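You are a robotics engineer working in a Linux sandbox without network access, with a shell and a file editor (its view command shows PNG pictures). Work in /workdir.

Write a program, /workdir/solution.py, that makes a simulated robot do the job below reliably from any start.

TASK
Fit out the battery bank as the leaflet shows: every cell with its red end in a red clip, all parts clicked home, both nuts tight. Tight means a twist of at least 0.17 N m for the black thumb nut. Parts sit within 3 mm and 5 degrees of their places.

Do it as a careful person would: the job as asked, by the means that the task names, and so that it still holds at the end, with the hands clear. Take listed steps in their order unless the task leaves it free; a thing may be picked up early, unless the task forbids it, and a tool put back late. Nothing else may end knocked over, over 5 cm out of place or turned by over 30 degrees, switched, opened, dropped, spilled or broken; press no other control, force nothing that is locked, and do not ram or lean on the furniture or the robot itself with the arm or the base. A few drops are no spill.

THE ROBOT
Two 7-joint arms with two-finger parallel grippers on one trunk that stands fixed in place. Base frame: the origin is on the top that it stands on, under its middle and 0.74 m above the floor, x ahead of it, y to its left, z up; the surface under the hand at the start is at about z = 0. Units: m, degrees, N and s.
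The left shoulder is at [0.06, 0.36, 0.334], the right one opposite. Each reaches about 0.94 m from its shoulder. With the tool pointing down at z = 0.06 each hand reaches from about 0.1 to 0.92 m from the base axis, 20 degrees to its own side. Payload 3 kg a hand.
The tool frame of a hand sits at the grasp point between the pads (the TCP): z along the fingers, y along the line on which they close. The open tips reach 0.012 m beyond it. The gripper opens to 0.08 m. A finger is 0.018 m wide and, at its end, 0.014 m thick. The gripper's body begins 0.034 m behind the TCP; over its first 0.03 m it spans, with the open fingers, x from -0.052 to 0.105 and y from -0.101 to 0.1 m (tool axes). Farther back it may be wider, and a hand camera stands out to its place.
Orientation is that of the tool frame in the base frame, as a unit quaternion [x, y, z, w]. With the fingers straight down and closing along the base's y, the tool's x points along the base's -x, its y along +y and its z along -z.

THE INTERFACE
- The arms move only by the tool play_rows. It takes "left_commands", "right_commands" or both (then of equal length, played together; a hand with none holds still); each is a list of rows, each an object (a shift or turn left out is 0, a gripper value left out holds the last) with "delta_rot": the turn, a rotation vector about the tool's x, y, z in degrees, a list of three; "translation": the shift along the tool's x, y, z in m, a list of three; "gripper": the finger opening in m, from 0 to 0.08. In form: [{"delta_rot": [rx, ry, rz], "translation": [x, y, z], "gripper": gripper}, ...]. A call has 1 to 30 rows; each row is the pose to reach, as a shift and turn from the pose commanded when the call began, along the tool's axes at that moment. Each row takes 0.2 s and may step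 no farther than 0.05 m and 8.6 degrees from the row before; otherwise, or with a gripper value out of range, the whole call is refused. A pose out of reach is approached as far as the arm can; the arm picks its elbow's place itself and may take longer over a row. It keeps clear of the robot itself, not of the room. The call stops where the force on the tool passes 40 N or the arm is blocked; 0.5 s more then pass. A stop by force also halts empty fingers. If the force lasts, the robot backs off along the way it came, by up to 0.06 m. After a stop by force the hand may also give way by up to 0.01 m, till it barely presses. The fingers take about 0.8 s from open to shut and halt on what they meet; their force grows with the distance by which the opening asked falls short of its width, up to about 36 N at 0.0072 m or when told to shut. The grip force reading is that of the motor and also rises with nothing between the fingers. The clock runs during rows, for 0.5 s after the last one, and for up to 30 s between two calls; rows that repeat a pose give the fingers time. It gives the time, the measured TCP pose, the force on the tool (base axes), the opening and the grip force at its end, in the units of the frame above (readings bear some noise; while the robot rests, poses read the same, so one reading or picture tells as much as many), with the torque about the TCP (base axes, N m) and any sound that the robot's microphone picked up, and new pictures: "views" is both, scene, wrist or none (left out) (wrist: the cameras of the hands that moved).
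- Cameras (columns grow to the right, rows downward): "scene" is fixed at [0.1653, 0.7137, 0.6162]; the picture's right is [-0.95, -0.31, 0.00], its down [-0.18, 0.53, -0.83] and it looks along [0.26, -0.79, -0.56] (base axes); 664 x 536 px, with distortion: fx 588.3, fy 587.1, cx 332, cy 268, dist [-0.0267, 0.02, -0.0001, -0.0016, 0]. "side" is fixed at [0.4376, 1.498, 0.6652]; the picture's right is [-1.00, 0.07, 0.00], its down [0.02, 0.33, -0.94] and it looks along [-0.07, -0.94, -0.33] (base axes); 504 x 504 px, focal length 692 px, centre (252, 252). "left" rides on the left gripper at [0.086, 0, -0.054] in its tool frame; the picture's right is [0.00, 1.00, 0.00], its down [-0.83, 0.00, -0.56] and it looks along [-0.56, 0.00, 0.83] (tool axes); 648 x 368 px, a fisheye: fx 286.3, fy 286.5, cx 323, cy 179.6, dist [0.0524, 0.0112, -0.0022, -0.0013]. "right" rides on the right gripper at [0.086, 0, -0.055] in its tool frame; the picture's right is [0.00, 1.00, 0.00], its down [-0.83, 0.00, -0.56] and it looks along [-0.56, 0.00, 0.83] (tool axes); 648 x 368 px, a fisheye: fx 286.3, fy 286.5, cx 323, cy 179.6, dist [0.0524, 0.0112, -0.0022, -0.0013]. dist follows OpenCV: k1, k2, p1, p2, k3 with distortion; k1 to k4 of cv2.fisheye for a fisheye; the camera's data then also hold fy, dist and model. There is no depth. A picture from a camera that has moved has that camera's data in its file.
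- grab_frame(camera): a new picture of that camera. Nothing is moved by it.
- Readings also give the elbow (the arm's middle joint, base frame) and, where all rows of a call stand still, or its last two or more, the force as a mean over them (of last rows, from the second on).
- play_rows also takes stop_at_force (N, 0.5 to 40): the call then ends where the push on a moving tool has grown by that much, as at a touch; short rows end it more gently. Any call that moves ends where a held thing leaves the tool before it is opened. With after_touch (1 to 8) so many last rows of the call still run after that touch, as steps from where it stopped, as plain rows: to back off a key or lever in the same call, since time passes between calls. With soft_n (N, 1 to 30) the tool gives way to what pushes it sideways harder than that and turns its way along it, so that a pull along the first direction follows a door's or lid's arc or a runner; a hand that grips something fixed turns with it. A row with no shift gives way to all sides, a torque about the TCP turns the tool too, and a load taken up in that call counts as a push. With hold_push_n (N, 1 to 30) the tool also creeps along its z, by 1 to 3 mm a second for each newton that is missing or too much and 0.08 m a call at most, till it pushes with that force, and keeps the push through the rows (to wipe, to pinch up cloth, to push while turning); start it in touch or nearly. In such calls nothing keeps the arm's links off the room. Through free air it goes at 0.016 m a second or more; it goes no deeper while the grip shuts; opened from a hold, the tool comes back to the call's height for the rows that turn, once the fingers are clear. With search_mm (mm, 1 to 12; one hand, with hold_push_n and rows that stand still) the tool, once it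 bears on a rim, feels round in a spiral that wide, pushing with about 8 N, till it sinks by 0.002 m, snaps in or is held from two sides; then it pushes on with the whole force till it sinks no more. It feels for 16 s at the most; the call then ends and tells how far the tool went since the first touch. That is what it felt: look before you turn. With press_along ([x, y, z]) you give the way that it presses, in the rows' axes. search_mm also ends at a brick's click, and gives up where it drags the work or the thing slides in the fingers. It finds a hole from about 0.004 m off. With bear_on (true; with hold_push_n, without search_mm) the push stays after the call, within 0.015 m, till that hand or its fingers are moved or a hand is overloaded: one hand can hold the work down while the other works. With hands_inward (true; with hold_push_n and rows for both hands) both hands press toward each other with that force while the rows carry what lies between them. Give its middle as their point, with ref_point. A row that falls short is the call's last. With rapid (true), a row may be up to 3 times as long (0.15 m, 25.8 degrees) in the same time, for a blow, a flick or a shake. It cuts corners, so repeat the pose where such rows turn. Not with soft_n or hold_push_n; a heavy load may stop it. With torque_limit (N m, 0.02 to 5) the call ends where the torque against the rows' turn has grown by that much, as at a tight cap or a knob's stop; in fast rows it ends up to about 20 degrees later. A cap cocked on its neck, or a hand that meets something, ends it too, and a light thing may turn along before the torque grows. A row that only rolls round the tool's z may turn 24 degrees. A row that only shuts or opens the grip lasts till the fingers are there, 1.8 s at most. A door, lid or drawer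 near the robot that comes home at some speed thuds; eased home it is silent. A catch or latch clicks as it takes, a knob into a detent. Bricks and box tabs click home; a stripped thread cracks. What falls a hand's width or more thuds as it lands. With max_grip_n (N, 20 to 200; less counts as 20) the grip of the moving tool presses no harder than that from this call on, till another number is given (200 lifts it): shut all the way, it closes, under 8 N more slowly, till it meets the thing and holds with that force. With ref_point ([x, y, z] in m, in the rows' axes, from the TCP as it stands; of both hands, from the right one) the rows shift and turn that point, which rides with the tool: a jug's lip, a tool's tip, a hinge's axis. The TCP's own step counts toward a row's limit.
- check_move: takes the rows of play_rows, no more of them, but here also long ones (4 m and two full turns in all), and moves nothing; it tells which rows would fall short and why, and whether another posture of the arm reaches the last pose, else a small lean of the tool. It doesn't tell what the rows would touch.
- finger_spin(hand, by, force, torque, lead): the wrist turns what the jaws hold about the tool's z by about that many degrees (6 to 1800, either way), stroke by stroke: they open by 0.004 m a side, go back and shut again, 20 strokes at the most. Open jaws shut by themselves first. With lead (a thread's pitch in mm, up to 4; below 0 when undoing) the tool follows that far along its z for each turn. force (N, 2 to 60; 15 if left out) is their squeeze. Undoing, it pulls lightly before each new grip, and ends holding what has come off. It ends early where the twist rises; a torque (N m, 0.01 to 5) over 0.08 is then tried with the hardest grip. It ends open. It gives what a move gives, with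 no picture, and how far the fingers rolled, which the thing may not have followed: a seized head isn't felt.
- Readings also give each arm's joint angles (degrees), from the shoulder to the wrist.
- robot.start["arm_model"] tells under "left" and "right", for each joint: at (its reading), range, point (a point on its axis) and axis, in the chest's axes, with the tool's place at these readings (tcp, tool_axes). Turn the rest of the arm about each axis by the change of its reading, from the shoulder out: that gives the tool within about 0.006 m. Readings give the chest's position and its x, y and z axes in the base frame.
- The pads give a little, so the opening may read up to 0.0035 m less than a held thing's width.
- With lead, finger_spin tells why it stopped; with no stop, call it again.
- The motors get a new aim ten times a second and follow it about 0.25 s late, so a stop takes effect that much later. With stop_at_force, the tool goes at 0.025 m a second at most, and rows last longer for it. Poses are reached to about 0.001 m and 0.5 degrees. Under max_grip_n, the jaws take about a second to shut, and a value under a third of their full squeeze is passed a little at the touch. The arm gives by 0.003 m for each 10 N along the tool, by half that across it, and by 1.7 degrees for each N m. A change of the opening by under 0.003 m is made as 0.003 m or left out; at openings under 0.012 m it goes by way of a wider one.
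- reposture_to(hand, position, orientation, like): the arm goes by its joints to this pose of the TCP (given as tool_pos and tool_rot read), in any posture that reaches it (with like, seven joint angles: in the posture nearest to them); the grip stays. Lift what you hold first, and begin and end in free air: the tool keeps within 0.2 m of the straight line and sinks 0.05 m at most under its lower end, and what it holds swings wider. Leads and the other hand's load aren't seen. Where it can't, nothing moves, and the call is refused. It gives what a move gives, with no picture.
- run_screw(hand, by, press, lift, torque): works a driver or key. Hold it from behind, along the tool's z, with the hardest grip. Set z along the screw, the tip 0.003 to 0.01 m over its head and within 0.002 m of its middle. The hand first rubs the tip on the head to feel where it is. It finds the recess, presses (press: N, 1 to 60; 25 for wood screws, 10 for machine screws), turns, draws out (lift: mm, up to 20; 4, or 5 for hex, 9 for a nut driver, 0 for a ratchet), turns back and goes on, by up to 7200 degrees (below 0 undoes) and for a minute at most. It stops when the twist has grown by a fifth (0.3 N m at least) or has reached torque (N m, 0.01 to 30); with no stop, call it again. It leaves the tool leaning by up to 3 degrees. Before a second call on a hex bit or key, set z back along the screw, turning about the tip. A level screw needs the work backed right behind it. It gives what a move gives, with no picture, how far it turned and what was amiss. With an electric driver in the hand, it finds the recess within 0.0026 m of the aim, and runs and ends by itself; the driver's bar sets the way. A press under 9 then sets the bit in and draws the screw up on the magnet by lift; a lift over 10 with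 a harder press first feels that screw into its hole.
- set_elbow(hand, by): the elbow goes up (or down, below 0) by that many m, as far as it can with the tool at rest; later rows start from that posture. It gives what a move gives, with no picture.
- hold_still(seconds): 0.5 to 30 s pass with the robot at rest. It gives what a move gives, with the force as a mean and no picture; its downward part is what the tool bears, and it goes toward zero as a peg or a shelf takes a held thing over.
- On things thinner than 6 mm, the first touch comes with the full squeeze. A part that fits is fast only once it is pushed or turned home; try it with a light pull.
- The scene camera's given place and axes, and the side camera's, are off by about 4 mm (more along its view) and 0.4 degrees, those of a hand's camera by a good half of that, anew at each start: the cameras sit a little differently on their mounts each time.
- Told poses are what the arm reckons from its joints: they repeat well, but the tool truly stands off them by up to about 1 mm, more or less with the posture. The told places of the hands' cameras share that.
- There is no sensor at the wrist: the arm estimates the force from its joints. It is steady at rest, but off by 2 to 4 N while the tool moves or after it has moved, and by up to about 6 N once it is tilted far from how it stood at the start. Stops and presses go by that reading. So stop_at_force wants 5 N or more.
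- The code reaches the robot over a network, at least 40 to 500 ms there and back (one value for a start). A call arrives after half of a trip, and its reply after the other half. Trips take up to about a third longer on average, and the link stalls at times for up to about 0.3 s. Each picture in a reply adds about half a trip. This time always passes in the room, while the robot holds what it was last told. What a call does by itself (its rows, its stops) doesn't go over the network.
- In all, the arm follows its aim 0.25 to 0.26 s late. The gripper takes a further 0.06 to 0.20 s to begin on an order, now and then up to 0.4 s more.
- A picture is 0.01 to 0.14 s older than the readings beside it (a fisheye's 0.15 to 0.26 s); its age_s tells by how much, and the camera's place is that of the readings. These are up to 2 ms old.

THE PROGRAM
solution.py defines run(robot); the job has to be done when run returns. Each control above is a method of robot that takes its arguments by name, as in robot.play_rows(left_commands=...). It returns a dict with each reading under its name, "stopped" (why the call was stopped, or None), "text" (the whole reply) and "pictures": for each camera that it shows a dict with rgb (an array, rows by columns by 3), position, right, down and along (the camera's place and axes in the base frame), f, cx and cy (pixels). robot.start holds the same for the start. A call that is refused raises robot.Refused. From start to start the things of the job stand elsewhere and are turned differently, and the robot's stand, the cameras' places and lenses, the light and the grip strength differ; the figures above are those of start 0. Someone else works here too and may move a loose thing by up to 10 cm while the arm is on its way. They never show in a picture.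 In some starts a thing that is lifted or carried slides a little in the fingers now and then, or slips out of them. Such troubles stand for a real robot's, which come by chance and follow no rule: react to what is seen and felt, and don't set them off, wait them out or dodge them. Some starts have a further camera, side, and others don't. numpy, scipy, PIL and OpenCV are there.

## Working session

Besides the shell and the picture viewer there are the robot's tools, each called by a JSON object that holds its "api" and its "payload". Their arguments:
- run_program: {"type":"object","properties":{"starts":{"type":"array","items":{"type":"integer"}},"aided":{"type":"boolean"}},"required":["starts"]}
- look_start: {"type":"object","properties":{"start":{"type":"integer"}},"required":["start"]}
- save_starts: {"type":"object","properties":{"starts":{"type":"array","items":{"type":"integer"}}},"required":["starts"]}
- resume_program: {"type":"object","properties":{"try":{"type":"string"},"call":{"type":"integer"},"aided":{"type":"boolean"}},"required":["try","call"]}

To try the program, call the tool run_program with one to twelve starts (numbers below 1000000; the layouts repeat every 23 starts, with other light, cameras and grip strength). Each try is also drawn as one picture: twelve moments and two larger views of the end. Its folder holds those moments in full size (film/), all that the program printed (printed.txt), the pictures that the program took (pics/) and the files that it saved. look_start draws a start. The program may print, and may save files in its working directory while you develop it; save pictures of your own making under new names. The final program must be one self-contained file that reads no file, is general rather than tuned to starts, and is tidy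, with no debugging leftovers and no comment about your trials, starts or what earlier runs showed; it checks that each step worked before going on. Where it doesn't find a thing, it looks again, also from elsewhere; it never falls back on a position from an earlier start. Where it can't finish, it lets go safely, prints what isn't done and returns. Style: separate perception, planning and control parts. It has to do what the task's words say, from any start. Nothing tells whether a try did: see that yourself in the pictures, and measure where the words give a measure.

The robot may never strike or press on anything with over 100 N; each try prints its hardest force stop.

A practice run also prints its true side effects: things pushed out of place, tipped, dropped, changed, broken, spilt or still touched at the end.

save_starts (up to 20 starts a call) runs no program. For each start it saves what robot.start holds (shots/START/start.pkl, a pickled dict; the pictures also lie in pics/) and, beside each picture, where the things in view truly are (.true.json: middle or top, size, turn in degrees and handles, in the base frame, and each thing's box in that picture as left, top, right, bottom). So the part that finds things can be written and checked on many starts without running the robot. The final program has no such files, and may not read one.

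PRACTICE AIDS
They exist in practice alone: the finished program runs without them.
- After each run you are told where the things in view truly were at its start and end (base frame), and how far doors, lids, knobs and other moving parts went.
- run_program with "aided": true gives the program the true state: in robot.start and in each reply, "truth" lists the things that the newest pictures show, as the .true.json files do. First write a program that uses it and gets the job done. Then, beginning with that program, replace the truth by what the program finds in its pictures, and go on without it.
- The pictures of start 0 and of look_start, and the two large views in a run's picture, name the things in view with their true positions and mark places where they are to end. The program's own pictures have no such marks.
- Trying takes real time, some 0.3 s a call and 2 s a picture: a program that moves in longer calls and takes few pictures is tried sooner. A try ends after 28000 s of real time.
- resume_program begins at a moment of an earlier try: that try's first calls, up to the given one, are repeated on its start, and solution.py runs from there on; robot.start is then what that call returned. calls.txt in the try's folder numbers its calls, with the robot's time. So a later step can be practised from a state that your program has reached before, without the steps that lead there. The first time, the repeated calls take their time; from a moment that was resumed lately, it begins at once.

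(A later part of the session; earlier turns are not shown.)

```bash
cd /workdir; cat src/34_board.py src/36_poses.py src/38_bench.py
```

```text
# ======================================================================================
# Perception: the board, and the cameras' true places
# ======================================================================================

# A finger pad as its hand's camera sees it (mm): the front face's x, and on that plane the pad's back
# (from its gripping face), its tip and the far edge of its heel.
PAD_FRONT, PAD_BACK, PAD_TIP, PAD_HEEL = 9.0, 9.15, 8.5, -15.45


def find_board(views):
    """The board's frame, roughly: a dark grey plate on wood, with two rows of red clips."""
    cell = 0.005
    xs, ys = np.arange(-0.2, 1.0, cell), np.arange(-1.0, 1.0, cell)
    total, count = np.zeros((len(xs), len(ys), 2), np.float32), 0.3
    for view in views:
        hue = hues(view)
        looks = np.dstack([np.clip(0.5 - 4 * (hue[..., 0] - hue[..., 1] - 0.3), -1, 1) * (hue[..., 2] < 0),
                           np.clip(4 * (hue[..., 0] + hue[..., 1] - 0.15), 0, 1)]).astype(np.float32)
        looks[hue[..., 0] - hue[..., 1] > 0.45, 0] = -1
        plan, valid = view.plan(np.eye(4), xs, ys, BOARD_TOP * MM, looks)
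        total, count = total + plan * valid[..., None], count + valid[..., None]
    plan = (total / count).astype(np.float32)
    span = np.arange(-52, 53) * cell
    plate = BOARD.solids[0]
    best = (-np.inf, None)
    for yaw in range(0, 360, 4):
        local = np.stack(np.broadcast_arrays(span[:, None], span[None, :]), -1) @ turn(EZ, yaw)[:2, :2]
        outside = np.maximum(plate.low[:2] - local, local - plate.high[:2]).max(-1)
        clips = (np.abs(local[..., 0]) < 0.05) & (np.abs(np.abs(local[..., 1] + 0.03) - 0.04) < 0.01)
        inner, rim = (outside < 0) & ~clips, (outside > 0) & (outside < 0.03)
        pattern = np.dstack([inner / inner.sum() - rim / rim.sum(), clips / clips.sum()]).astype(np.float32)
        match = cv2.matchTemplate(plan, pattern, cv2.TM_CCORR)
        i, j = np.unravel_index(match.argmax(), match.shape)
        if match[i, j] > best[0]:
            best = match[i, j], shift(xs[i + 52], ys[j + 52]) @ turn(EZ, yaw)
    if best[0] < 1.2:
        return None
    upright = near_pose(best[1], [0.02, 0.02, 1e-4, 1e-4, 1e-4, 0.1])
    return refine(views, BOARD, best[1], (5, 4, 3, 2), upright, ["plate"])[0]


def sight_marks(view, board, reach):
    """The white marks that a picture shows within reach of where they should be: rows of point and pixel."""
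    cell = 0.3 * MM
    along = np.abs(np.arange(-27, 28) * cell)
    minus = np.outer(along < 6 * MM, along < 1.3 * MM)
    span = np.arange(-int(reach / cell) - 27, int(reach / cell) + 28) * cell
    found = []
    for x, y, plus in MARKS:
        point = np.array([x, y, BOARD_TOP + 0.1]) * MM
        tips = point + np.array([(6, 0, 0), (-6, 0, 0), (0, 6 * plus, 0), (0, -6 * plus, 0)]) * MM
        if BOARD.hides(tips, apply(inv(board), view.eye)).any() or not view.sees(apply(board, tips)).all():
            continue
        plan = view.plan(board, point[0] + span, point[1] + span, point[2])[0][..., 1]
        pattern = cv2.GaussianBlur((minus | (minus.T & plus)).astype(np.float32), (0, 0), 1.7)
        match = cv2.matchTemplate(np.ascontiguousarray(plan), pattern, cv2.TM_CCOEFF_NORMED)
        i, j = np.unravel_index(match[1:-1, 1:-1].argmax(), np.subtract(match.shape, 2))
        if match[i + 1, j + 1] > 0.85 and match[i + 1, j + 1] == match.max():
            peak = [k + 28 + 0.5 * (a - c) / (a - 2 * b + c)
                    for k, (a, b, c) in ((i, match[i:i + 3, j + 1]), (j, match[i + 1, j:j + 3]))]
            found.append(np.r_[point, view.project(apply(board, point + np.r_[span[0] + np.array(peak) * cell, 0]))])
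    return np.reshape(found, (-1, 5))


def sight_pads(views, mount, opening):
    """Edges of the finger pads in a hand's pictures: rows of pixel, axis across the edge, and its place on that axis.

    Places are those on the plane of the pads' front faces, in the tool frame.
    """
    ys, zs = np.arange(-10, 18, 0.1) * MM + opening / 2, np.arange(-24, 18, 0.1) * MM
    mean = np.log(np.mean([view.rgb for view in views], (0, 3)) + 5).astype(np.float32)

    def rise(profile, places):
        slope = np.gradient(gaussian_filter1d(profile, 2))
        near = np.abs(np.arange(len(slope)) - slope.argmax()) < 12
        return np.average(places, weights=np.maximum(slope - slope.max() / 2, 0) * near + 1e-12)

    rows = []
    for side in (1, -1):
        grid = np.stack(np.broadcast_arrays(PAD_FRONT * MM, side * ys[:, None], zs[None, :]), -1)
        face = views[0].sample(views[0].project(grid, mount), mean)
        outer = ys > ys[0] + 0.012
        back = rise(face[outer][:, np.abs(zs - 0.001) < 0.003].mean(1), ys[outer])
        tip = rise(face[np.abs(ys - back + 0.005) < 0.003][:, zs > 0.001].mean(0), zs[zs > 0.001])
        behind = np.flatnonzero(np.abs(zs - tip + 0.024) < 0.004)[::-1]
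        heel = rise(face[np.abs(ys - back + 0.013) < 0.002][:, behind].mean(0), zs[behind])
        for y, z, axis, place in ((back, tip - 0.008, 1, side * (opening / 2 + PAD_BACK * MM)),
                                  (back - 0.005, tip, 2, PAD_TIP * MM), (back - 0.013, heel, 2, PAD_HEEL * MM)):
            rows.append(np.r_[views[0].project([PAD_FRONT * MM, side * y, z], mount), axis, place])
    return np.array(rows)


def calibrate(views, board, mounts):
    """Fits the board's frame, and for each hand how its camera sits and how far its arm reads off.

    Returns the board, a dict of (camera correction, arm offset), and the number of marks that each hand saw.
    """
    sightings = [sight_marks(view, board, 0.008) for view in views]
    own = {hand: [view for view in views if view.hand == hand] for hand in HANDS}
    pads = {hand: sight_pads(own[hand], mounts[hand], FULL_OPENING) for hand in HANDS}
    pad_rays = {hand: own[hand][0].rays(pads[hand][:, :2]) @ own[hand][0].pose[:3, :3] for hand in HANDS}
    spreads = np.r_[[0.02, 0.02, 0.05], np.tile([0.0016, 0.0016, 0.0033] + [0.0035] * 3 + [0.0007] * 3, 2),
                    np.tile([0.0003] * 3 + [0.0006] * 3, len(views))]

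    def unpack(scaled):
        v = scaled * spreads
        hands = {hand: (twist(v[3 + 9 * k:9 + 9 * k]), v[9 + 9 * k:12 + 9 * k]) for k, hand in enumerate(HANDS)}
        return board @ twist(np.r_[v[:2], 0, 0, 0, v[2]]), hands, v[21:].reshape(-1, 6)

    def misses(scaled):
        pose, hands, wobbles = unpack(scaled)
        rows = [(view.project(apply(pose, seen[:, :3]), moved(view.told @ hands[view.hand][0] @ twist(wobble),
                                                              hands[view.hand][1])) - seen[:, 3:]).ravel() / 0.15
                for view, seen, wobble in zip(views, sightings, wobbles)]
        for hand in HANDS:
            camera = mounts[hand] @ hands[hand][0]
            rays = pad_rays[hand] @ camera[:3, :3].T
            points = camera[:3, 3] + rays * (PAD_FRONT * MM - camera[0, 3]) / rays[:, :1]
            rows.append((points[np.arange(len(points)), pads[hand][:, 2].astype(int)] - pads[hand][:, 3]) / 0.00015)
        return np.concatenate(rows + [scaled])

    fit = least_squares(misses, np.zeros(len(spreads)), loss="soft_l1", f_scale=2.0, max_nfev=30)
    calibrate.fit = fit
    counts = {hand: sum(len(seen) for view, seen in zip(views, sightings) if view.hand == hand) for hand in HANDS}
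    return *unpack(fit.x)[:2], counts


def find_leaflet(views, board, random):
    """The frame of the leaflet behind the board: the wood ends at its foot and at its two sides."""
    half, lean = LEAFLET_WIDTH / 2 * MM, turn(EY, LEAFLET_LEAN)
    along, up = np.linspace(-0.9, 0.9, 15) * half, np.linspace(0.01, 0.1, 6)
    edge = np.array([(0, y, 0) for y in along] + [(0, side * half, z) for side in (-1, 1) for z in up])
    inward = np.array([EZ] * len(along) + [-side * EY for side in (-1, 1) for _ in up])
    outward = np.array([-lean[0, :3]] * len(along) + list(-inward[len(along):]))
    images = [evidence(view, "wood") * telling(view, "wood", 1.5 * view.eye[2]) for view in views]

    def merit(poses):
        total = np.zeros(len(poses))
        for reach in (0.003, 0.009, 0.02):
            points = apply(lean, np.r_[edge + outward * reach, edge + inward * reach])
            points = points @ poses[:, :3, :3].swapaxes(1, 2) + poses[:, None, :3, 3] * [1, 1, 0]
            for view, image in zip(views, images):
                pixels = view.project(points)
                outer, inner = np.split(view.sample(pixels, image) * view.inside(pixels), 2, 1)
                total += (np.maximum(outer, 0) * np.maximum(-inner, 0)).sum(1)
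        return total

    poses = np.array([board @ shift(x, y) @ turn(EZ, yaw) for x in np.arange(0.2, 0.33, 0.01)
                      for y in np.arange(-0.2, 0.1, 0.03) for yaw in (-8, -4, 0, 4, 8)])
    poses, merits = climb(merit, poses[np.argsort(-merit(poses))[:6]], random, 14, 0.012, 2, EZ)
    return moved(poses[0], -EZ * poses[0, 2, 3]) if merits[0] > 40 else None


# ======================================================================================
# Perception: how a part lies
# ======================================================================================

CUBE_TURNS = np.array([frame(rotation=R) for R in Rotation.create_group("O").as_matrix()])
# How far the colours that the shade takes away can be trusted on upright faces.
SIDES = {"white": 0.25, "black": 0.6, "metal": 0.3}


def sketch_merit(kind, views, spot):
    """A function of many frames at the part's middle: the area (mm2) of its colours that it covers, less that of others."""
    layers = []
    for view, solid in itertools.product(views, kind.sketch):
        distance, colour = np.linalg.norm(view.eye - spot), solid.colour or kind.colour
        image = evidence(view, colour) * telling(view, colour, distance - 0.008)
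        scale = np.float32((distance / view.focal[0] / MM) ** 2 / len(views))
        layers.append((view, np.cumsum(image, 1) * scale, solid, SIDES.get(colour, 1.0)))
    return lambda frames: sum(covered(view, sums, solid, frames, sides) for view, sums, solid, sides in layers)


def colour_fit(view, kind, pose):
    """The area (mm2) of the part that this view shows in the right colours less that in others, and the area in sight."""
    points, normals, areas, owners = kind.shape.skin
    eye = apply(inv(pose), view.eye)
    facing = (unit(eye - points) * normals).sum(1)
    chosen = np.flatnonzero(facing > 0.1)
    chosen = chosen[~kind.shape.hides(points[chosen] + normals[chosen] * 2e-5, eye).any(1)]
    pixels = view.project(apply(pose, points[chosen]))
    depth, tone = view.backdrop()
    column, row = np.clip(pixels, 0, [view.width - 1, view.height - 1]).round().astype(int).T
    free = view.inside(pixels) & (depth[row, column] > np.linalg.norm(points[chosen] - eye, axis=1) - 0.004)
    weights, upward = (areas * facing)[chosen] * free, normals[chosen] @ pose[2, :3]
    total = 0.0
    for index, solid in enumerate(kind.shape.solids):
        own, colour = owners[chosen] == index, solid.colour or kind.colour
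        if own.any():
            trust = np.clip(SIDES.get(colour, 1) + 1.5 * upward[own], SIDES.get(colour, 1), 1)
            votes = (-view.sample(pixels[own], evidence(view, kind.colour)) if colour == "other"
                     else view.sample(pixels[own], evidence(view, colour)))
            alike = tone[row[own], column[own]] >= (GREY if colour in SIDES else MOTLEY)
            total += weights[own] @ np.where(votes > 0, votes * ~alike, votes * trust)
    return total, weights.sum()


def likelihood(kind, views, pose):
    """How well a pose explains the pictures, in mm2 of colour or their worth in edges."""
    return (sum(colour_fit(view, kind, pose)[0] for view in views) + 3 * support(views, kind.shape, pose).sum()) / len(views)


def lookalikes(kind, pose):
    """The poses at which the part's body fills the same room, one for each way that its pins and print may lie."""
    found = []
    for T in CUBE_TURNS:
        T = frame(kind.middle) @ T @ frame(-kind.middle)
        if (np.abs(np.abs(T[:3, :3]) @ kind.size - kind.size).max() < 0.003
                and not any(np.abs(other @ kind.twins - T).max((1, 2)).min() < 1e-6 for other in found)):
            found.append(T)
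    return pose @ np.array(found)


def turned_apart(kind, a, b):
    """The degrees between two poses of a part, less any turn that leaves it the same."""
    traces = np.einsum("nij,ij->n", (a @ kind.twins)[:, :3, :3], b[:3, :3])
    return np.degrees(np.arccos(np.clip((traces.max() - 1) / 2, -1, 1)))


def on_bench(kind, pose):
    """A prior for refine: a part that comes near the bench rests on it."""
    grounded = kind.shape.lowest(pose) < 0.003
    return lambda other: np.array([kind.shape.lowest(other) / 0.0005 * grounded])


def rough_poses(kind, views, spot, random, count):
    """Where the part's body may be near a spot: the best pose with each of its axes upright, and leaning ones."""
    merit = sketch_merit(kind, views, spot)
    corners = np.concatenate([solid.corners for solid in kind.sketch])

    def plausible(frames):
        lowest = (frames[:, 2, :3] @ corners.T).min(1) + frames[:, 2, 3]
        return merit(frames) - 6e4 * np.maximum(-lowest, 0) - 2e3 * np.maximum(lowest - 0.011, 0)

    poses = []
    for axis in range(4):
        frames = np.array([turn(EZ, yaw) for yaw in random.uniform(0, 360, count)])
        if axis < 3:
            frames = frames @ random.choice(CUBE_TURNS[np.abs(CUBE_TURNS[:, 2, axis]) > 0.5], count)
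        else:
            frames[:, :3, :3] = Rotation.random(count, random).as_matrix()
        frames[:, :2, 3] = spot[:2] + random.normal(size=(count, 2)) * 0.005
        frames[:, 2, 3] = random.choice([0, 0, 0.01, 0.017], count) - (frames[:, 2, :3] @ corners.T).min(1)
        frames = frames[np.argsort(-plausible(frames))[:count // 25]]
        frames, merits = climb(plausible, frames, random, 12, 0.004, 18, EZ if axis < 3 else None)
        poses.append((merits[0], frames[0]))
    pivot = frame(kind.sketch[0].middle)
    frames = np.array([pose @ flip for _, pose in poses for flip in (np.eye(4), pivot @ turn(EZ, 180) @ inv(pivot))[:len(kind.sketch)]])
    frames, merits = climb(plausible, frames, random, 14, 0.003, 12)
    poses += list(zip(merits, frames))[:2]
    best = max(value for value, _ in poses)
    return [pose @ frame(-kind.middle) for value, pose in poses if value >= best - 0.35 * abs(best)]


def fit_part(kind, views, spot, random, thorough=True):
    """Poses of a part that lies near a spot, with their likelihoods, best first."""
    def ranked(poses):
        heights = np.array([kind.shape.lowest(pose) / MM for pose in poses])
        values = ([likelihood(kind, views, pose) for pose in poses]
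                  - 40 * np.maximum(-1.5 - heights, 0) - 12 * np.clip(heights - 2, 0, 5))
        return [(values[k], poses[k]) for k in np.argsort(-values)]

    bodies = []
    for pose in rough_poses(kind, views, spot, random, 150 if thorough else 75):
        if thorough and kind is not LINK:
            pose = refine(views, kind.shape, pose, (4, 3, 2), tags=["body"])[0]
        if all(turned_apart(kind, other, pose) > 7 for body in bodies for other in body):
            bodies.append(lookalikes(kind, pose))
    poses = np.concatenate(bodies)
    heights = np.array([kind.shape.lowest(pose) for pose in poses])
    found = ranked(poses[heights >= min(heights.max(), -0.006)])
    if thorough:
        found = ranked([refine(views, kind.shape, pose, (4, 3, 2, 1.5, 1.5), on_bench(kind, pose))[0] for _, pose in found[:7]])
    return found


# ======================================================================================
# Perception: what is where on the bench
# ======================================================================================

class Thing:
    """One part, loose or in its place."""

    def __init__(self, kind, pose):
        self.kind, self.pose = kind, pose

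    @property
    def spot(self):
        return apply(self.pose, self.kind.middle)

    def boxes(self, tags=None):
        return self.kind.shape.boxes(self.pose, tags)


def credence(kind, views, pose):
    """How surely the pictures show such a part there: about 1 where they do, 0 or less where they don't."""
    return likelihood(kind, views, pose) / (np.mean([colour_fit(view, kind, pose)[1] for view in views]) + 100)


class Bench:
    """The board, the leaflet and the parts, with a map of the colours that the pictures showed round the board."""

    GRID = 0.003
    HEIGHT = 0.012
    KEPT_VIEWS = 16

    def __init__(self, board, robot_feet):
        self.board, self.leaflet, self.feet = board, None, list(robot_feet)
        self.loose, self.seated, self.views, self.changes = [], [], [], []
        self.random = np.random.default_rng(2)
        xs, ys = (np.arange(low, high, self.GRID / MM) * MM for low, high in WORK_AREA)
        self.grid = apply(board, np.stack(np.broadcast_arrays(xs[:, None], ys[None, :], self.HEIGHT), -1))
        self.map = {kind.colour: np.zeros(self.grid.shape[:2], np.float32) for kind, _ in STEPS}
        self.known = {colour: np.zeros_like(plan) for colour, plan in self.map.items()}
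        self.interest = np.ones(self.grid.shape[:2])

    def scenery(self):
        """The boxes of all that is known and not loose, and their tones."""
        groups = [(BOARD.boxes(self.board, ["plate", "socket", "post"]), GREY), (FITTINGS.boxes(self.board), WOODEN),
                  (BOARD.boxes(self.board, ["clip"]), MOTLEY), (surroundings(self.board, self.leaflet), MOTLEY),
                  (self.feet, GREY), ([b for thing in self.seated for b in thing.boxes(["body"])], MOTLEY)]
        return [b for boxes, _ in groups for b in boxes], [tone for boxes, tone in groups for _ in boxes]

    def obstacles(self, without=None):
        """The boxes that hands have to keep clear of."""
        return (BOARD.boxes(self.board) + FITTINGS.boxes(self.board) + surroundings(self.board, self.leaflet)
                + [b for thing in self.loose + self.seated if thing is not without for b in thing.boxes()])

    def take_in(self, view):
        """Lays a picture over the map; the nearer and steeper its look, the more it counts."""
        sight = view.eye - self.grid
        distance = np.linalg.norm(sight, axis=-1).astype(np.float32)
        pixels = view.project(self.grid).astype(np.float32)
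        worth = np.minimum((0.25 / distance) ** 2 * (sight[..., 2] / distance) ** 2, 1) * view.inside(pixels)
        depth, tone = (cv2.remap(image, pixels, None, cv2.INTER_NEAREST) for image in view.backdrop())
        for colour, plan in self.map.items():
            weight = worth * (depth > distance - 0.012) * (tone < (MOTLEY if colour in HUES else GREY))
            shown = np.maximum(cv2.remap(evidence(view, colour), pixels, None, cv2.INTER_LINEAR), 0 if colour in HUES else -0.5)
            plan += (shown - plan) * weight / (weight + self.known[colour] + 1e-6)
            self.known[colour] = np.minimum(self.known[colour] + weight, 1.2)
        view.number = self.views[-1].number + 1 if self.views else 0
        self.views = self.views[1 - self.KEPT_VIEWS:] + [view]
        for older in self.views[:-4]:
            older.cache = {key: kept for key, kept in older.cache.items() if key[0] == "backdrop"}

    def around(self, spot, radius):
        return np.linalg.norm(self.grid[..., :2] - spot[:2], axis=-1) < radius

    def forget(self, spot, radius):
        """Things may have changed round a spot: the pictures so far no longer tell of it."""
        self.changes.append((self.views[-1].number, spot, radius))
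        for colour in self.map:
            self.known[colour][self.around(spot, radius)] = 0
        self.interest[self.around(spot, radius)] = 1

    def views_of(self, spot, count=3):
        """The best pictures of a spot since things last changed there."""
        since = max((number for number, centre, radius in self.changes if np.linalg.norm((centre - spot)[:2]) < radius), default=-1)
        ring = spot + np.array([(0, 0, 0), (1, 1, 0), (1, -1, 0), (-1, 1, 0), (-1, -1, 0)]) * 0.012 + EZ * 0.008
        rated = [(view.sees(ring).mean() ** 2 * unit(view.eye - spot)[2] / np.linalg.norm(view.eye - spot), view)
                 for view in self.views if view.number > since]
        rated.sort(key=lambda pair: -pair[0])
        return [view for worth, view in rated[:count] if worth > 0.25 * rated[0][0]]

    def identify(self, colour, spot, views, thorough):
        """The likeliest part of this colour at a spot, or None."""
        placed_kinds = [thing.kind for thing in self.seated]
        kinds = {kind for kind, _ in STEPS
                 if kind.colour == colour and placed_kinds.count(kind) < sum(k is kind for k, _ in STEPS)}
        fits = [(*fit_part(kind, views, spot, self.random, thorough)[0], kind) for kind in kinds if views]
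        if not fits:
            return None
        _, pose, kind = max(fits, key=lambda fit: fit[0])
        thing = Thing(kind, pose)
        thing.credence = credence(kind, views, pose)
        return thing if thing.credence > 0.2 else None

    def clashes(self, thing):
        """The known loose things that a new one would lie inside."""
        own = np.array([thing.boxes(["body"])])
        return [other for other in self.loose if least_gaps(own, np.array(other.boxes(["body"])), 0.0)[0] < -0.004]

    def take_stock(self, colours=None, region=True):
        """Adds the parts that the map shows and no known thing accounts for."""
        for colour in colours or self.map:
            plan = np.maximum(self.map[colour], 0) * np.minimum(self.known[colour] / 0.05, 1) * region
            for thing in self.loose:
                if colour in (thing.kind.colour, *(s.colour for s in thing.kind.sketch)):
                    plan[self.footprint(thing)] = 0
            for _ in range(10):
                blurred = cv2.GaussianBlur(plan.astype(np.float32), (0, 0), 0.005 / self.GRID)
                if blurred.max() < 0.22:
                    break
                spot = self.grid[np.unravel_index(blurred.argmax(), blurred.shape)]
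                thing = self.identify(colour, spot, self.views_of(spot), False)
                plan[self.around(spot, 0.016)] = 0
                if thing and not self.clashes(thing):
                    self.loose.append(thing)
                    plan[self.footprint(thing)] = 0

    def footprint(self, thing):
        near = self.around(thing.spot, 0.06)
        near[near] = point_gaps(self.grid[near], np.array(thing.boxes(["body"]))).min(1) < 0.009
        return near

    def least_known(self, colour):
        """The middle of the patch that most wants another look, and how much it does (0 to 1)."""
        boxes, tones = self.scenery()
        coarse = self.grid[::3, ::3]
        open_ground = point_gaps(coarse, np.array(boxes)[np.array(tones) > WOODEN]).min(-1) > 0.004
        want = np.maximum(1 - self.known[colour] / 0.5, 0)[::3, ::3] * self.interest[::3, ::3] * open_ground
        want = cv2.GaussianBlur(want, (0, 0), 0.05 / (3 * self.GRID), borderType=cv2.BORDER_CONSTANT) * open_ground
        spot = coarse[np.unravel_index(want.argmax(), want.shape)]
        self.interest[self.around(spot, 0.09)] *= 0.4
        return spot, want.max()
```

```bash
cd /workdir; cat src/40_kinematics.py src/42_clearance.py src/44_routes.py src/46_grasps.py
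```

```text
# ======================================================================================
# Planning: the arm and its clearance
# ======================================================================================

def spin(axis, angles):
    """Rotation matrices about the x (0) or z (2) axis for an array of angles in degrees."""
    a = np.radians(angles)
    i, j = (axis + 1) % 3, (axis + 2) % 3
    R = np.zeros(np.shape(a) + (3, 3))
    R[..., axis, axis] = 1
    R[..., i, i] = R[..., j, j] = np.cos(a)
    R[..., j, i] = np.sin(a)
    R[..., i, j] = -R[..., j, i]
    return R


class ArmModel:
    """Kinematics and bulk of one arm. The left arm is the mirror image of the right one."""

    # Per joint: offset, twist and rise (modified Denavit-Hartenberg), sign and zero of the reading.
    JOINTS = ((0, 0, 0, 1, 0), (0, -90, 0, 1, 0), (0, 90, 0.316, 1, 0), (0.0825, 90, 0, -1, 0),
              (-0.0825, -90, 0.384, 1, 0), (0, 90, 0, -1, 180), (0.088, 90, 0, 1, 45))
    TOOL = shift(z=0.207) @ turn(EZ, 135)
    # Balls that enclose the links: link, x, y, z, radius (mm). Link 0 is the foot.
    BALLS = np.array([
        (0, 0, 0, -285, 68), (0, 0, 0, -250, 63), (0, 0, 0, -215, 60), (0, -75, 0, -290, 72),
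        (1, 0, 0, -175, 60), (1, 0, 0, -135, 60), (1, 0, -22, -95, 60), (1, 0, -50, -50, 58),
        (1, 0, -72, 0, 59), (1, 0, -25, 0, 60),
        (2, 0, 0, 25, 60), (2, 0, 0, 72, 59), (2, 0, -50, 50, 58), (2, 0, -95, 22, 60),
        (2, 0, -135, 0, 60), (2, 0, -178, 0, 60),
        (3, 0, 0, -100, 60), (3, 10, 10, -58, 60), (3, 48, 38, -25, 58), (3, 82, 58, 0, 57),
        (3, 82, 20, 0, 58),
        (4, 0, 0, 20, 58), (4, 0, 0, 58, 57), (4, -35, 25, 38, 58), (4, -72, 58, 10, 60),
        (4, -82, 100, 0, 60),
        (5, 0, 0, -240, 58), (5, 0, 12, -200, 58), (5, 0, 50, -160, 44), (5, 0, 75, -122, 36),
        (5, 0, 87, -85, 34), (5, 0, 88, -48, 40), (5, 0, 82, 0, 50), (5, 0, 40, 0, 52),
        (6, 0, 0, 0, 52), (6, 45, 10, 5, 52), (6, 88, 42, 0, 50), (6, 88, 0, 0, 50),
        (6, 88, -35, 0, 48),
        (7, 0, 0, 75, 48), (7, 45, 45, 85, 34)], float)
    LINK = BALLS[:, 0].astype(int)
    RADIUS = BALLS[:, 4] * MM

    def __init__(self, start, hand):
        model = start["arm_model"][hand]
        self.limits = np.array(model["range"], float)
        self.shoulder = np.array(start["chest position"]) + model["point"][0]
        self.mirror = np.array([1.0, -1.0 if hand == "left" else 1.0, 1.0])

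    def forward(self, joints):
        """Tool frames (n, 4, 4) and ball centres (n, m, 3) for rows of joint angles."""
        joints = np.atleast_2d(joints)
        R = np.tile(np.eye(3), (len(joints), 1, 1))
        p = np.zeros((len(joints), 3))
        links = [(R, p)]
        for i, (offset, lean, rise, sign, zero) in enumerate(self.JOINTS):
            R = R @ spin(0, lean)
            p = p + R @ np.array([offset, 0, rise])
            R = R @ spin(2, sign * joints[:, i] + zero)
            links.append((R, p))
        balls = np.stack([links[k][1] + links[k][0] @ (ball[1:4] * MM)
                          for k, ball in zip(self.LINK, self.BALLS)], 1)
        tools = np.tile(np.eye(4), (len(joints), 1, 1))
        tools[:, :3, :3] = R @ self.TOOL[:3, :3] * np.outer(self.mirror, self.mirror)
        tools[:, :3, 3] = (p + R @ self.TOOL[:3, 3]) * self.mirror + self.shoulder
        return tools, balls * self.mirror + self.shoulder

    def tool(self, joints):
        return self.forward(joints)[0][0]

    def spare(self, joints):
        """Degrees left to the nearest joint limit."""
        return np.minimum(joints - self.limits[:, 0], self.limits[:, 1] - joints).min(-1)

    def postures(self, tool, step=3.0, spare=3.0):
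        """All postures that reach a tool frame, solved in closed form for a range of wrist rolls."""
        mirrored = frame((tool[:3, 3] - self.shoulder) * self.mirror,
                         tool[:3, :3] * np.outer(self.mirror, self.mirror)) @ inv(self.TOOL)
        q7 = np.arange(self.limits[6, 0] + spare, self.limits[6, 1] - spare, step)
        R = mirrored[:3, :3] @ spin(2, -(q7 + 45))
        wrist = mirrored[:3, 3] - self.JOINTS[6][0] * R[:, :, 0]
        R6 = R @ spin(0, -90)
        upper, lower = complex(-0.0825, -0.316), complex(-0.0825, 0.384)
        cosine = (abs(upper) ** 2 + abs(lower) ** 2 - (wrist ** 2).sum(1)) / (2 * abs(upper * lower))
        q4 = np.degrees(np.angle(lower / upper) % (2 * np.pi) - np.arccos(np.clip(cosine, -1, 1)))
        back = upper * np.exp(1j * np.radians(q4)) - lower
        seen = -np.einsum("nij,ni->nj", R6, wrist)
        sine = seen[:, 2] / (back.real + 1e-12)
        good = np.tile((abs(cosine) < 1) & (abs(sine) < 1), 2)
        q5 = np.degrees(np.arcsin(np.clip(sine, -1, 1)))
        q5 = np.r_[q5, 180 - q5][good]
        q4, q7, back, seen, R6 = (np.concatenate([v, v])[good] for v in (q4, q7, back, seen, R6))
        t6 = np.degrees(np.arctan2(back.imag, back.real * np.cos(np.radians(q5)))
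                        - np.arctan2(seen[:, 1], seen[:, 0]))
        R3 = R6 @ spin(2, -t6) @ spin(0, -90) @ spin(2, -q5) @ spin(0, 90) @ spin(2, q4) @ spin(0, -90)
        q1 = np.degrees(np.arctan2(R3[:, 1, 2], R3[:, 0, 2]))
        q2 = np.degrees(np.arccos(np.clip(R3[:, 2, 2], -1, 1)))
        q3 = np.degrees(np.arctan2(R3[:, 2, 1], -R3[:, 2, 0]))
        joints = np.r_[np.c_[q1, q2, q3, q4, q5, 180 - t6, q7],
                       np.c_[q1 + 180, -q2, q3 + 180, q4, q5, 180 - t6, q7]]
        joints = (joints - self.limits[:, 0]) % 360 + self.limits[:, 0]
        return joints[self.spare(joints) >= spare]

    def follow(self, joints, tools):
        """The joints along a row of tool frames, moving as little as can be; None if they run out."""
        path = []
        for tool in tools:
            for _ in range(6):
                frames = self.forward(joints + np.r_[np.zeros((1, 7)), np.eye(7) * 0.01])[0]
                error = untwist(inv(frames[0]) @ tool)
                if np.abs(error).max() < 3e-4:
                    break
                steps = inv(frames[0]) @ frames[1:]
                jacobian = np.c_[steps[:, :3, 3], steps[:, 2, 1], steps[:, 0, 2], steps[:, 1, 0]].T / 0.01
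                joints = joints + np.clip(np.linalg.lstsq(jacobian, error, rcond=None)[0], -15, 15)
            else:
                return None
            path.append(joints)
        return np.array(path) if self.spare(np.array(path)).min() > 1.0 else None


FINGER_REACH = 0.012
FULL_OPENING = 0.08
# The hand in its tool frame (mm): x, y and z spans, and the room that each piece wants round it.
# The fingers' pieces are given for one finger, with y from its pad.
HAND_PIECES = (((-25, 25), (-101, 101), (-60, -34), 4), ((-32, 32), (-101, 101), (-104, -55), 4),
               ((-52, -30), (-20, 20), (-88, -42), 4), ((72, 112), (-18, 18), (-82, -42), 4),
               ((30, 80), (-10, 10), (-100, -60), 4))
FINGER_PIECES = (((-9, 9), (0, 14), (-7, 12), 0), ((-9, 9), (2, 20), (-15, -7), 0.5),
                 ((-10.5, 10.5), (2, 26), (-34, -15), 0.5))
# The camera pole between the arms (base frame, mm).
POLE = [box_mm(np.eye(4), (-48, 48), (-48, 48), (0, 90)), box_mm(np.eye(4), (-112, 72), (-38, 38), (80, 115)),
        box_mm(shift(z=0.1) @ turn(EY, -12), (-28, 28), (-28, 28), (0, 560))]


def hand_boxes(opening):
    """The hand's boxes in its tool frame for one or many openings, grown by the room that they want."""
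    spans = np.array([piece[:3] for piece in HAND_PIECES + FINGER_PIECES * 2], float) * MM
    room = np.array([piece[3] for piece in HAND_PIECES + FINGER_PIECES * 2]) * MM
    side = np.repeat([0, 1, -1], [len(HAND_PIECES), len(FINGER_PIECES), len(FINGER_PIECES)])
    boxes = np.zeros(np.shape(opening) + (len(spans), 5, 3))
    boxes[..., :3, :] = np.eye(3)
    boxes[..., 3, :] = spans.mean(2)
    boxes[..., 3, 1] = side * (boxes[..., 3, 1] + np.asarray(opening)[..., None] / 2)
    boxes[..., 4, :] = np.diff(spans)[..., 0] / 2 + room[:, None]
    return boxes


def placed(boxes, frames):
    """Boxes (m, 5, 3) or (n, m, 5, 3) carried by frames (n, 4, 4)."""
    boxes = np.broadcast_to(boxes, (len(frames),) + np.shape(boxes)[-3:])
    out = boxes @ frames[:, None, :3, :3].swapaxes(-1, -2)
    out[..., 3, :] += frames[:, None, :3, 3]
    out[..., 4, :] = boxes[..., 4, :]
    return out


def point_gaps(points, boxes):
    """The distance from each point (..., 3) to each box (m, 5, 3); below 0 inside it."""
    axes = boxes[:, :3].reshape(-1, 3)
    local = (points @ axes.T).reshape(points.shape[:-1] + (len(boxes), 3))
    over = np.abs(local - np.einsum("mij,mj->mi", boxes[:, :3], boxes[:, 3])) - boxes[:, 4]
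    return np.sqrt((np.maximum(over, 0) ** 2).sum(-1)) + np.minimum(over.max(-1), 0)


def box_gaps(a, b):
    """For pairs of boxes: the widest gap along any separating axis; below 0 where they overlap."""
    R = a[:, :3] @ b[:, :3].swapaxes(1, 2)
    size = np.abs(R)
    t = np.einsum("nij,nj->ni", a[:, :3], b[:, 3] - a[:, 3])
    ha, hb = a[:, 4], b[:, 4]
    faces_a = np.abs(t) - ha - np.einsum("nij,nj->ni", size, hb)
    faces_b = np.abs(np.einsum("nij,ni->nj", R, t)) - hb - np.einsum("nij,ni->nj", size, ha)
    p, q = [1, 2, 0], [2, 0, 1]
    edges = (np.abs(t[:, q, None] * R[:, p] - t[:, p, None] * R[:, q])
             - ha[:, p, None] * size[:, q] - ha[:, q, None] * size[:, p]
             - hb[:, None, p] * size[:, :, q] - hb[:, None, q] * size[:, :, p])
    length = np.sqrt(np.maximum(1 - R ** 2, 0))
    edges = np.where(length > 0.05, edges / np.maximum(length, 0.05), -1)
    return np.maximum(np.maximum(faces_a.max(1), faces_b.max(1)), edges.max((1, 2)))


def least_gaps(movers, fixed, enough=0.03):
    """For each set of boxes (n, k, 5, 3): its least gap to any fixed box, up to the gap that is enough."""
    gaps = np.full(len(movers), enough)
    if len(fixed) and len(movers):
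        reach = np.linalg.norm(movers[..., 4, :], axis=-1)
        row, piece, other = np.nonzero(point_gaps(movers[..., 3, :], fixed) - reach[..., None] < enough)
        np.minimum.at(gaps, row, box_gaps(movers[row, piece], fixed[other]))
    return gaps


def floor_gaps(movers):
    """For each set of boxes: the height of its lowest corner."""
    return (movers[..., 3, 2] - (np.abs(movers[..., :3, 2]) * movers[..., 4, :]).sum(-1)).min(-1)


def ball_gaps(movers, centres, radii):
    """For each set of boxes (n, k, 5, 3): its least gap to balls (m, 3) or to its own balls (n, m, 3)."""
    local = (centres[..., None, :, :] - movers[..., 3:4, :]) @ movers[..., :3, :].swapaxes(-1, -2)
    over = np.maximum(np.abs(local) - movers[..., 4:5, :], 0)
    return (np.sqrt((over ** 2).sum(-1)) - radii).min((1, 2))


def foot_boxes(model):
    under = frame(model.shoulder * [1, 1, 0])
    return [box_mm(under, (-155, 20), (-96, 96), (0, 22)), box_mm(under, (0, 60), (-62, 62), (0, 22))]


class Space:
    """What one arm has to keep clear of: boxes, and the balls of the other arm."""

    LINK_ROOM = 0.008
    MOVING = ArmModel.LINK >= 2
    TRUNK, FOREARM = ArmModel.LINK <= 2, ArmModel.LINK >= 5
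    BEHIND_WRIST = (ArmModel.LINK <= 4) | ((ArmModel.LINK == 5) & (ArmModel.BALLS[:, 3] < -60))

    def __init__(self, model, boxes, balls=np.zeros((0, 4))):
        self.model, self.balls = model, balls
        self.boxes = np.array(list(boxes) + POLE + foot_boxes(model))
        self.bench = self.boxes[:len(boxes)]
        tops = self.boxes[:, 3, 2] + (np.abs(self.boxes[:, :3, 2]) * self.boxes[:, 4]).sum(1)
        self.tall = self.boxes[tops > 0.045]

    def beside(self, model, joints, load):
        """This space with another arm standing in it; load is that arm's boxes in its tool frame."""
        tools, balls = model.forward(joints)
        space = Space(self.model, list(placed(load, tools)[0]) + foot_boxes(model), np.c_[balls[0], model.RADIUS])
        space.bench = self.bench
        space.boxes, space.tall = np.r_[self.boxes, space.boxes], np.r_[self.tall, space.tall]
        return space

    def hand_room(self, tools, load, enough=0.03, robot=True):
        """The clearance of a hand's boxes (in its tool frame) at each of the tool frames."""
        movers = placed(load, tools)
        room = np.minimum(least_gaps(movers, self.boxes if robot else self.bench, enough), floor_gaps(movers))
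        if robot and len(self.balls):
            room = np.minimum(room, ball_gaps(movers, self.balls[:, :3], self.balls[:, 3]))
        return room

    def link_room(self, joints, load):
        """The clearance of the arm's links, and of the hand from the arm itself, for each posture."""
        tools, balls = self.model.forward(joints)
        radius = self.model.RADIUS
        centres, size = balls[:, self.MOVING], radius[self.MOVING] + self.LINK_ROOM
        room = (np.minimum(point_gaps(centres, self.tall).min(2), centres[..., 2] - 0.045) - size).min(1)
        if len(self.balls):
            apart = np.linalg.norm(centres[:, :, None] - self.balls[:, :3], axis=-1)
            room = np.minimum(room, (apart - size[:, None] - self.balls[:, 3]).min((1, 2)))
        apart = np.linalg.norm(balls[:, self.TRUNK, None] - balls[:, None, self.FOREARM], axis=-1)
        room = np.minimum(room, (apart - radius[self.TRUNK, None] - radius[self.FOREARM]).min((1, 2)))
        return np.minimum(room, ball_gaps(placed(load, tools), balls[:, self.BEHIND_WRIST], radius[self.BEHIND_WRIST]))

    def room(self, joints, load):
        return np.minimum(self.link_room(joints, load), self.hand_room(self.model.forward(joints)[0], load))


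def surroundings(board, leaflet):
    """The boxes of the walls, of the things nearby and of the leaflet, or of all the room that it may stand in."""
    half = LEAFLET_WIDTH / 2 + 5
    stand, width = (board @ shift(0.225, -0.05), half + 110) if leaflet is None else (leaflet, half)
    return [box_mm(board, *zone) for zone in KEEP_OUT] + [
        box_mm(stand @ turn(EY, LEAFLET_LEAN), (-3, 160), (-width, width), (0, LEAFLET_HEIGHT + 4))]


READY = np.array([0.0, -45, 0, 135, 0, 90, 0])
# How far the hand may move for one degree of each joint (m), and the seconds that a degree costs.
LEVERS = np.radians([0.7, 0.7, 0.5, 0.5, 0.25, 0.25, 0.13])
PACE = np.array([1.0, 1.0, 1.0, 1.0, 0.7, 0.7, 0.6]) / 25


def effort(a, b):
    """A measure of how long the arm takes from one posture to another."""
    steps = np.abs(np.subtract(b, a)) * PACE
    return steps.max(-1) + 0.15 * steps.sum(-1)


class Router:
    """Finds a way through free air as postures to be passed on straight lines in joint space."""

    ROOM = 0.018

    def __init__(self, space, load, start, goal, seed=0):
        self.space, self.load, self.ends = space, load, np.array([start, goal])
        self.end_room = space.room(self.ends, load) - 0.002
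        self.random = np.random.default_rng(seed)

    def free(self, joints):
        """Whether all these postures have room; near its ends a way may have as little as they have."""
        away = np.abs(joints[:, None] - self.ends) @ LEVERS
        wanted = np.minimum((self.end_room + 0.08 * away).min(1), self.ROOM)
        return (self.space.room(joints, self.load) >= wanted).all()

    def clear(self, a, b):
        line = np.linspace(a, b, int(np.abs(b - a) @ LEVERS / 0.025) + 3)[1:]
        return self.free(line[len(line) // 2 % 7::7]) and self.free(line)

    def route(self, straight=True):
        start, goal = self.ends
        way = [start, goal] if straight and self.clear(start, goal) else self.over_one() or self.grown()
        return way and self.hops(way)

    def over_one(self):
        """A way over one posture, drawn from the middle of the straight way toward the ready posture."""
        start, goal = self.ends
        middles = start + (goal - start) * self.random.random((60, 1))
        pull = self.random.random((60, 1)) * np.array([0.3, 1, 1, 1, 0.7, 0.7, 0])
        middles += (READY - middles) * pull + self.random.normal(size=(60, 7)) * 12
        middles = middles[self.space.model.spare(middles) > 6]
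        middles = middles[self.space.room(middles, self.load) > 1.5 * self.ROOM]
        for middle in sorted(middles, key=lambda q: effort(start, q) + effort(q, goal))[:25]:
            if self.clear(start, middle) and self.clear(middle, goal):
                return [start, middle, goal]
        return None

    def grown(self):
        """A way found by two random trees that grow toward each other."""
        trees = [[[self.ends[0]]], [[self.ends[1]]]]
        low, high = self.space.model.limits.T

        def grow(tree, target, limit):
            branch = min(tree, key=lambda way: effort(way[-1], target))
            tip = branch[-1] + (target - branch[-1]) * min(1, limit / (effort(branch[-1], target) + 1e-9))
            if not self.clear(branch[-1], tip):
                return None
            tree.append(branch + [tip])
            return tree[-1]

        for attempt in range(300):
            side = attempt % 2
            centre = READY if attempt % 3 == 0 else trees[side][self.random.integers(len(trees[side]))][-1]
            target = np.clip(centre + self.random.normal(size=7) * 35, low + 6, high - 6)
            mine = grow(trees[side], target, self.random.uniform(0.4, 2.5))
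            other = mine and grow(trees[1 - side], mine[-1], np.inf)
            if other:
                return self.shortened((mine + other[-2::-1])[::1 - 2 * side])
        return None

    def shortened(self, way):
        kept, at = [way[0]], 0
        while at < len(way) - 1:
            at = next(k for k in range(len(way) - 1, at, -1) if k == at + 1 or self.clear(way[at], way[k]))
            kept.append(way[at])
        return kept

    def hops(self, way):
        """The way's postures after the first, with more put in where the tool would swing wide or dip."""
        hops = []
        for a, b in zip(way, way[1:]):
            points = self.space.model.forward(np.linspace(a, b, 13))[0][:, :3, 3]
            swing = np.linalg.norm(points - np.linspace(points[0], points[-1], 13), axis=1).max()
            if swing > 0.15 or points[:, 2].min() < points[[0, -1], 2].min() - 0.03:
                hops += self.hops([a, (a + b) / 2, b])
            else:
                hops.append(b)
        return hops
# ======================================================================================
# Planning: grasps
# ======================================================================================

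class Grasps:
    """Ways to pinch a part: tool frames in the part's frame, with the width and the weakness of each."""

    BITES = (4, 5.5, 7.5, 10, 13, 17)

    def __init__(self, frames, widths, costs):
        self.frames, self.widths, self.costs = np.reshape(frames, (-1, 4, 4)), np.array(widths), np.array(costs)

    def __getitem__(self, chosen):
        return Grasps(self.frames[chosen], self.widths[chosen], self.costs[chosen])

    @staticmethod
    @functools.cache
    def of(kind):
        rows = []
        for axis, middle, size in kind.pinches:
            half, closing = np.array(size) / 2, np.eye(3)[axis]
            for angle, side in itertools.product(range(0, 360, 15), (1, -1)):
                ahead = turn(closing, angle)[:3, :3] @ np.roll(closing, 1)
                across = np.cross(closing, ahead)
                for aside in (0, -6, 6, -13, 13, -22, 22):
                    if abs(aside) > max(np.abs(across) @ half - 7, 0):
                        continue
                    ends = (np.array([-half, half]) - aside * across) / np.where(np.abs(ahead) < 1e-9, 1e-9, ahead)
                    enter, leave = ends.min(0).max(), ends.max(0).min()
                    for bite in Grasps.BITES:
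                        if enter < leave and bite <= leave - enter + 7:
                            point = middle + aside * across + (enter + bite - FINGER_REACH / MM) * ahead
                            cost = abs(aside) / 12 + 0.12 * abs(bite - min(13, leave - enter + 3))
                            rows.append((aimed(point * MM, ahead, side * closing), size[axis] * MM, cost))
        grasps = Grasps(*zip(*rows))
        hands = placed(hand_boxes(grasps.widths + 0.001), grasps.frames)
        grasps = grasps[least_gaps(hands, np.array(kind.shape.boxes(np.eye(4))), 0.001) > 0]
        twins = kind.twins[:max(len(kind.twins) // 2, 1)]
        return Grasps(twins[:, None] @ grasps.frames, np.tile(grasps.widths, len(twins)), np.tile(grasps.costs, len(twins)))


def swept(boxes, length):
    """The room that a hand's boxes take while it backs away along its z."""
    boxes = boxes.copy()
    boxes[..., 3, 2] -= length / 2
    boxes[..., 4, 2] += length / 2
    return boxes


def loaded(kind, grasp, width):
    """The boxes of a hand and of the part that it holds, in the tool frame."""
    return np.r_[hand_boxes(width), kind.shape.boxes(inv(grasp))]


def lean_of(tools):
    """The degrees by which tools lean from pointing straight down."""
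    return np.degrees(np.arccos(np.clip(-tools[..., 2, 2], -1, 1)))


def bearing_of(T):
    """A key that is the same for frames that are turned alike."""
    return tuple(np.round(T[:3, 1:3].ravel() * 12 + 0.1).astype(int))
```

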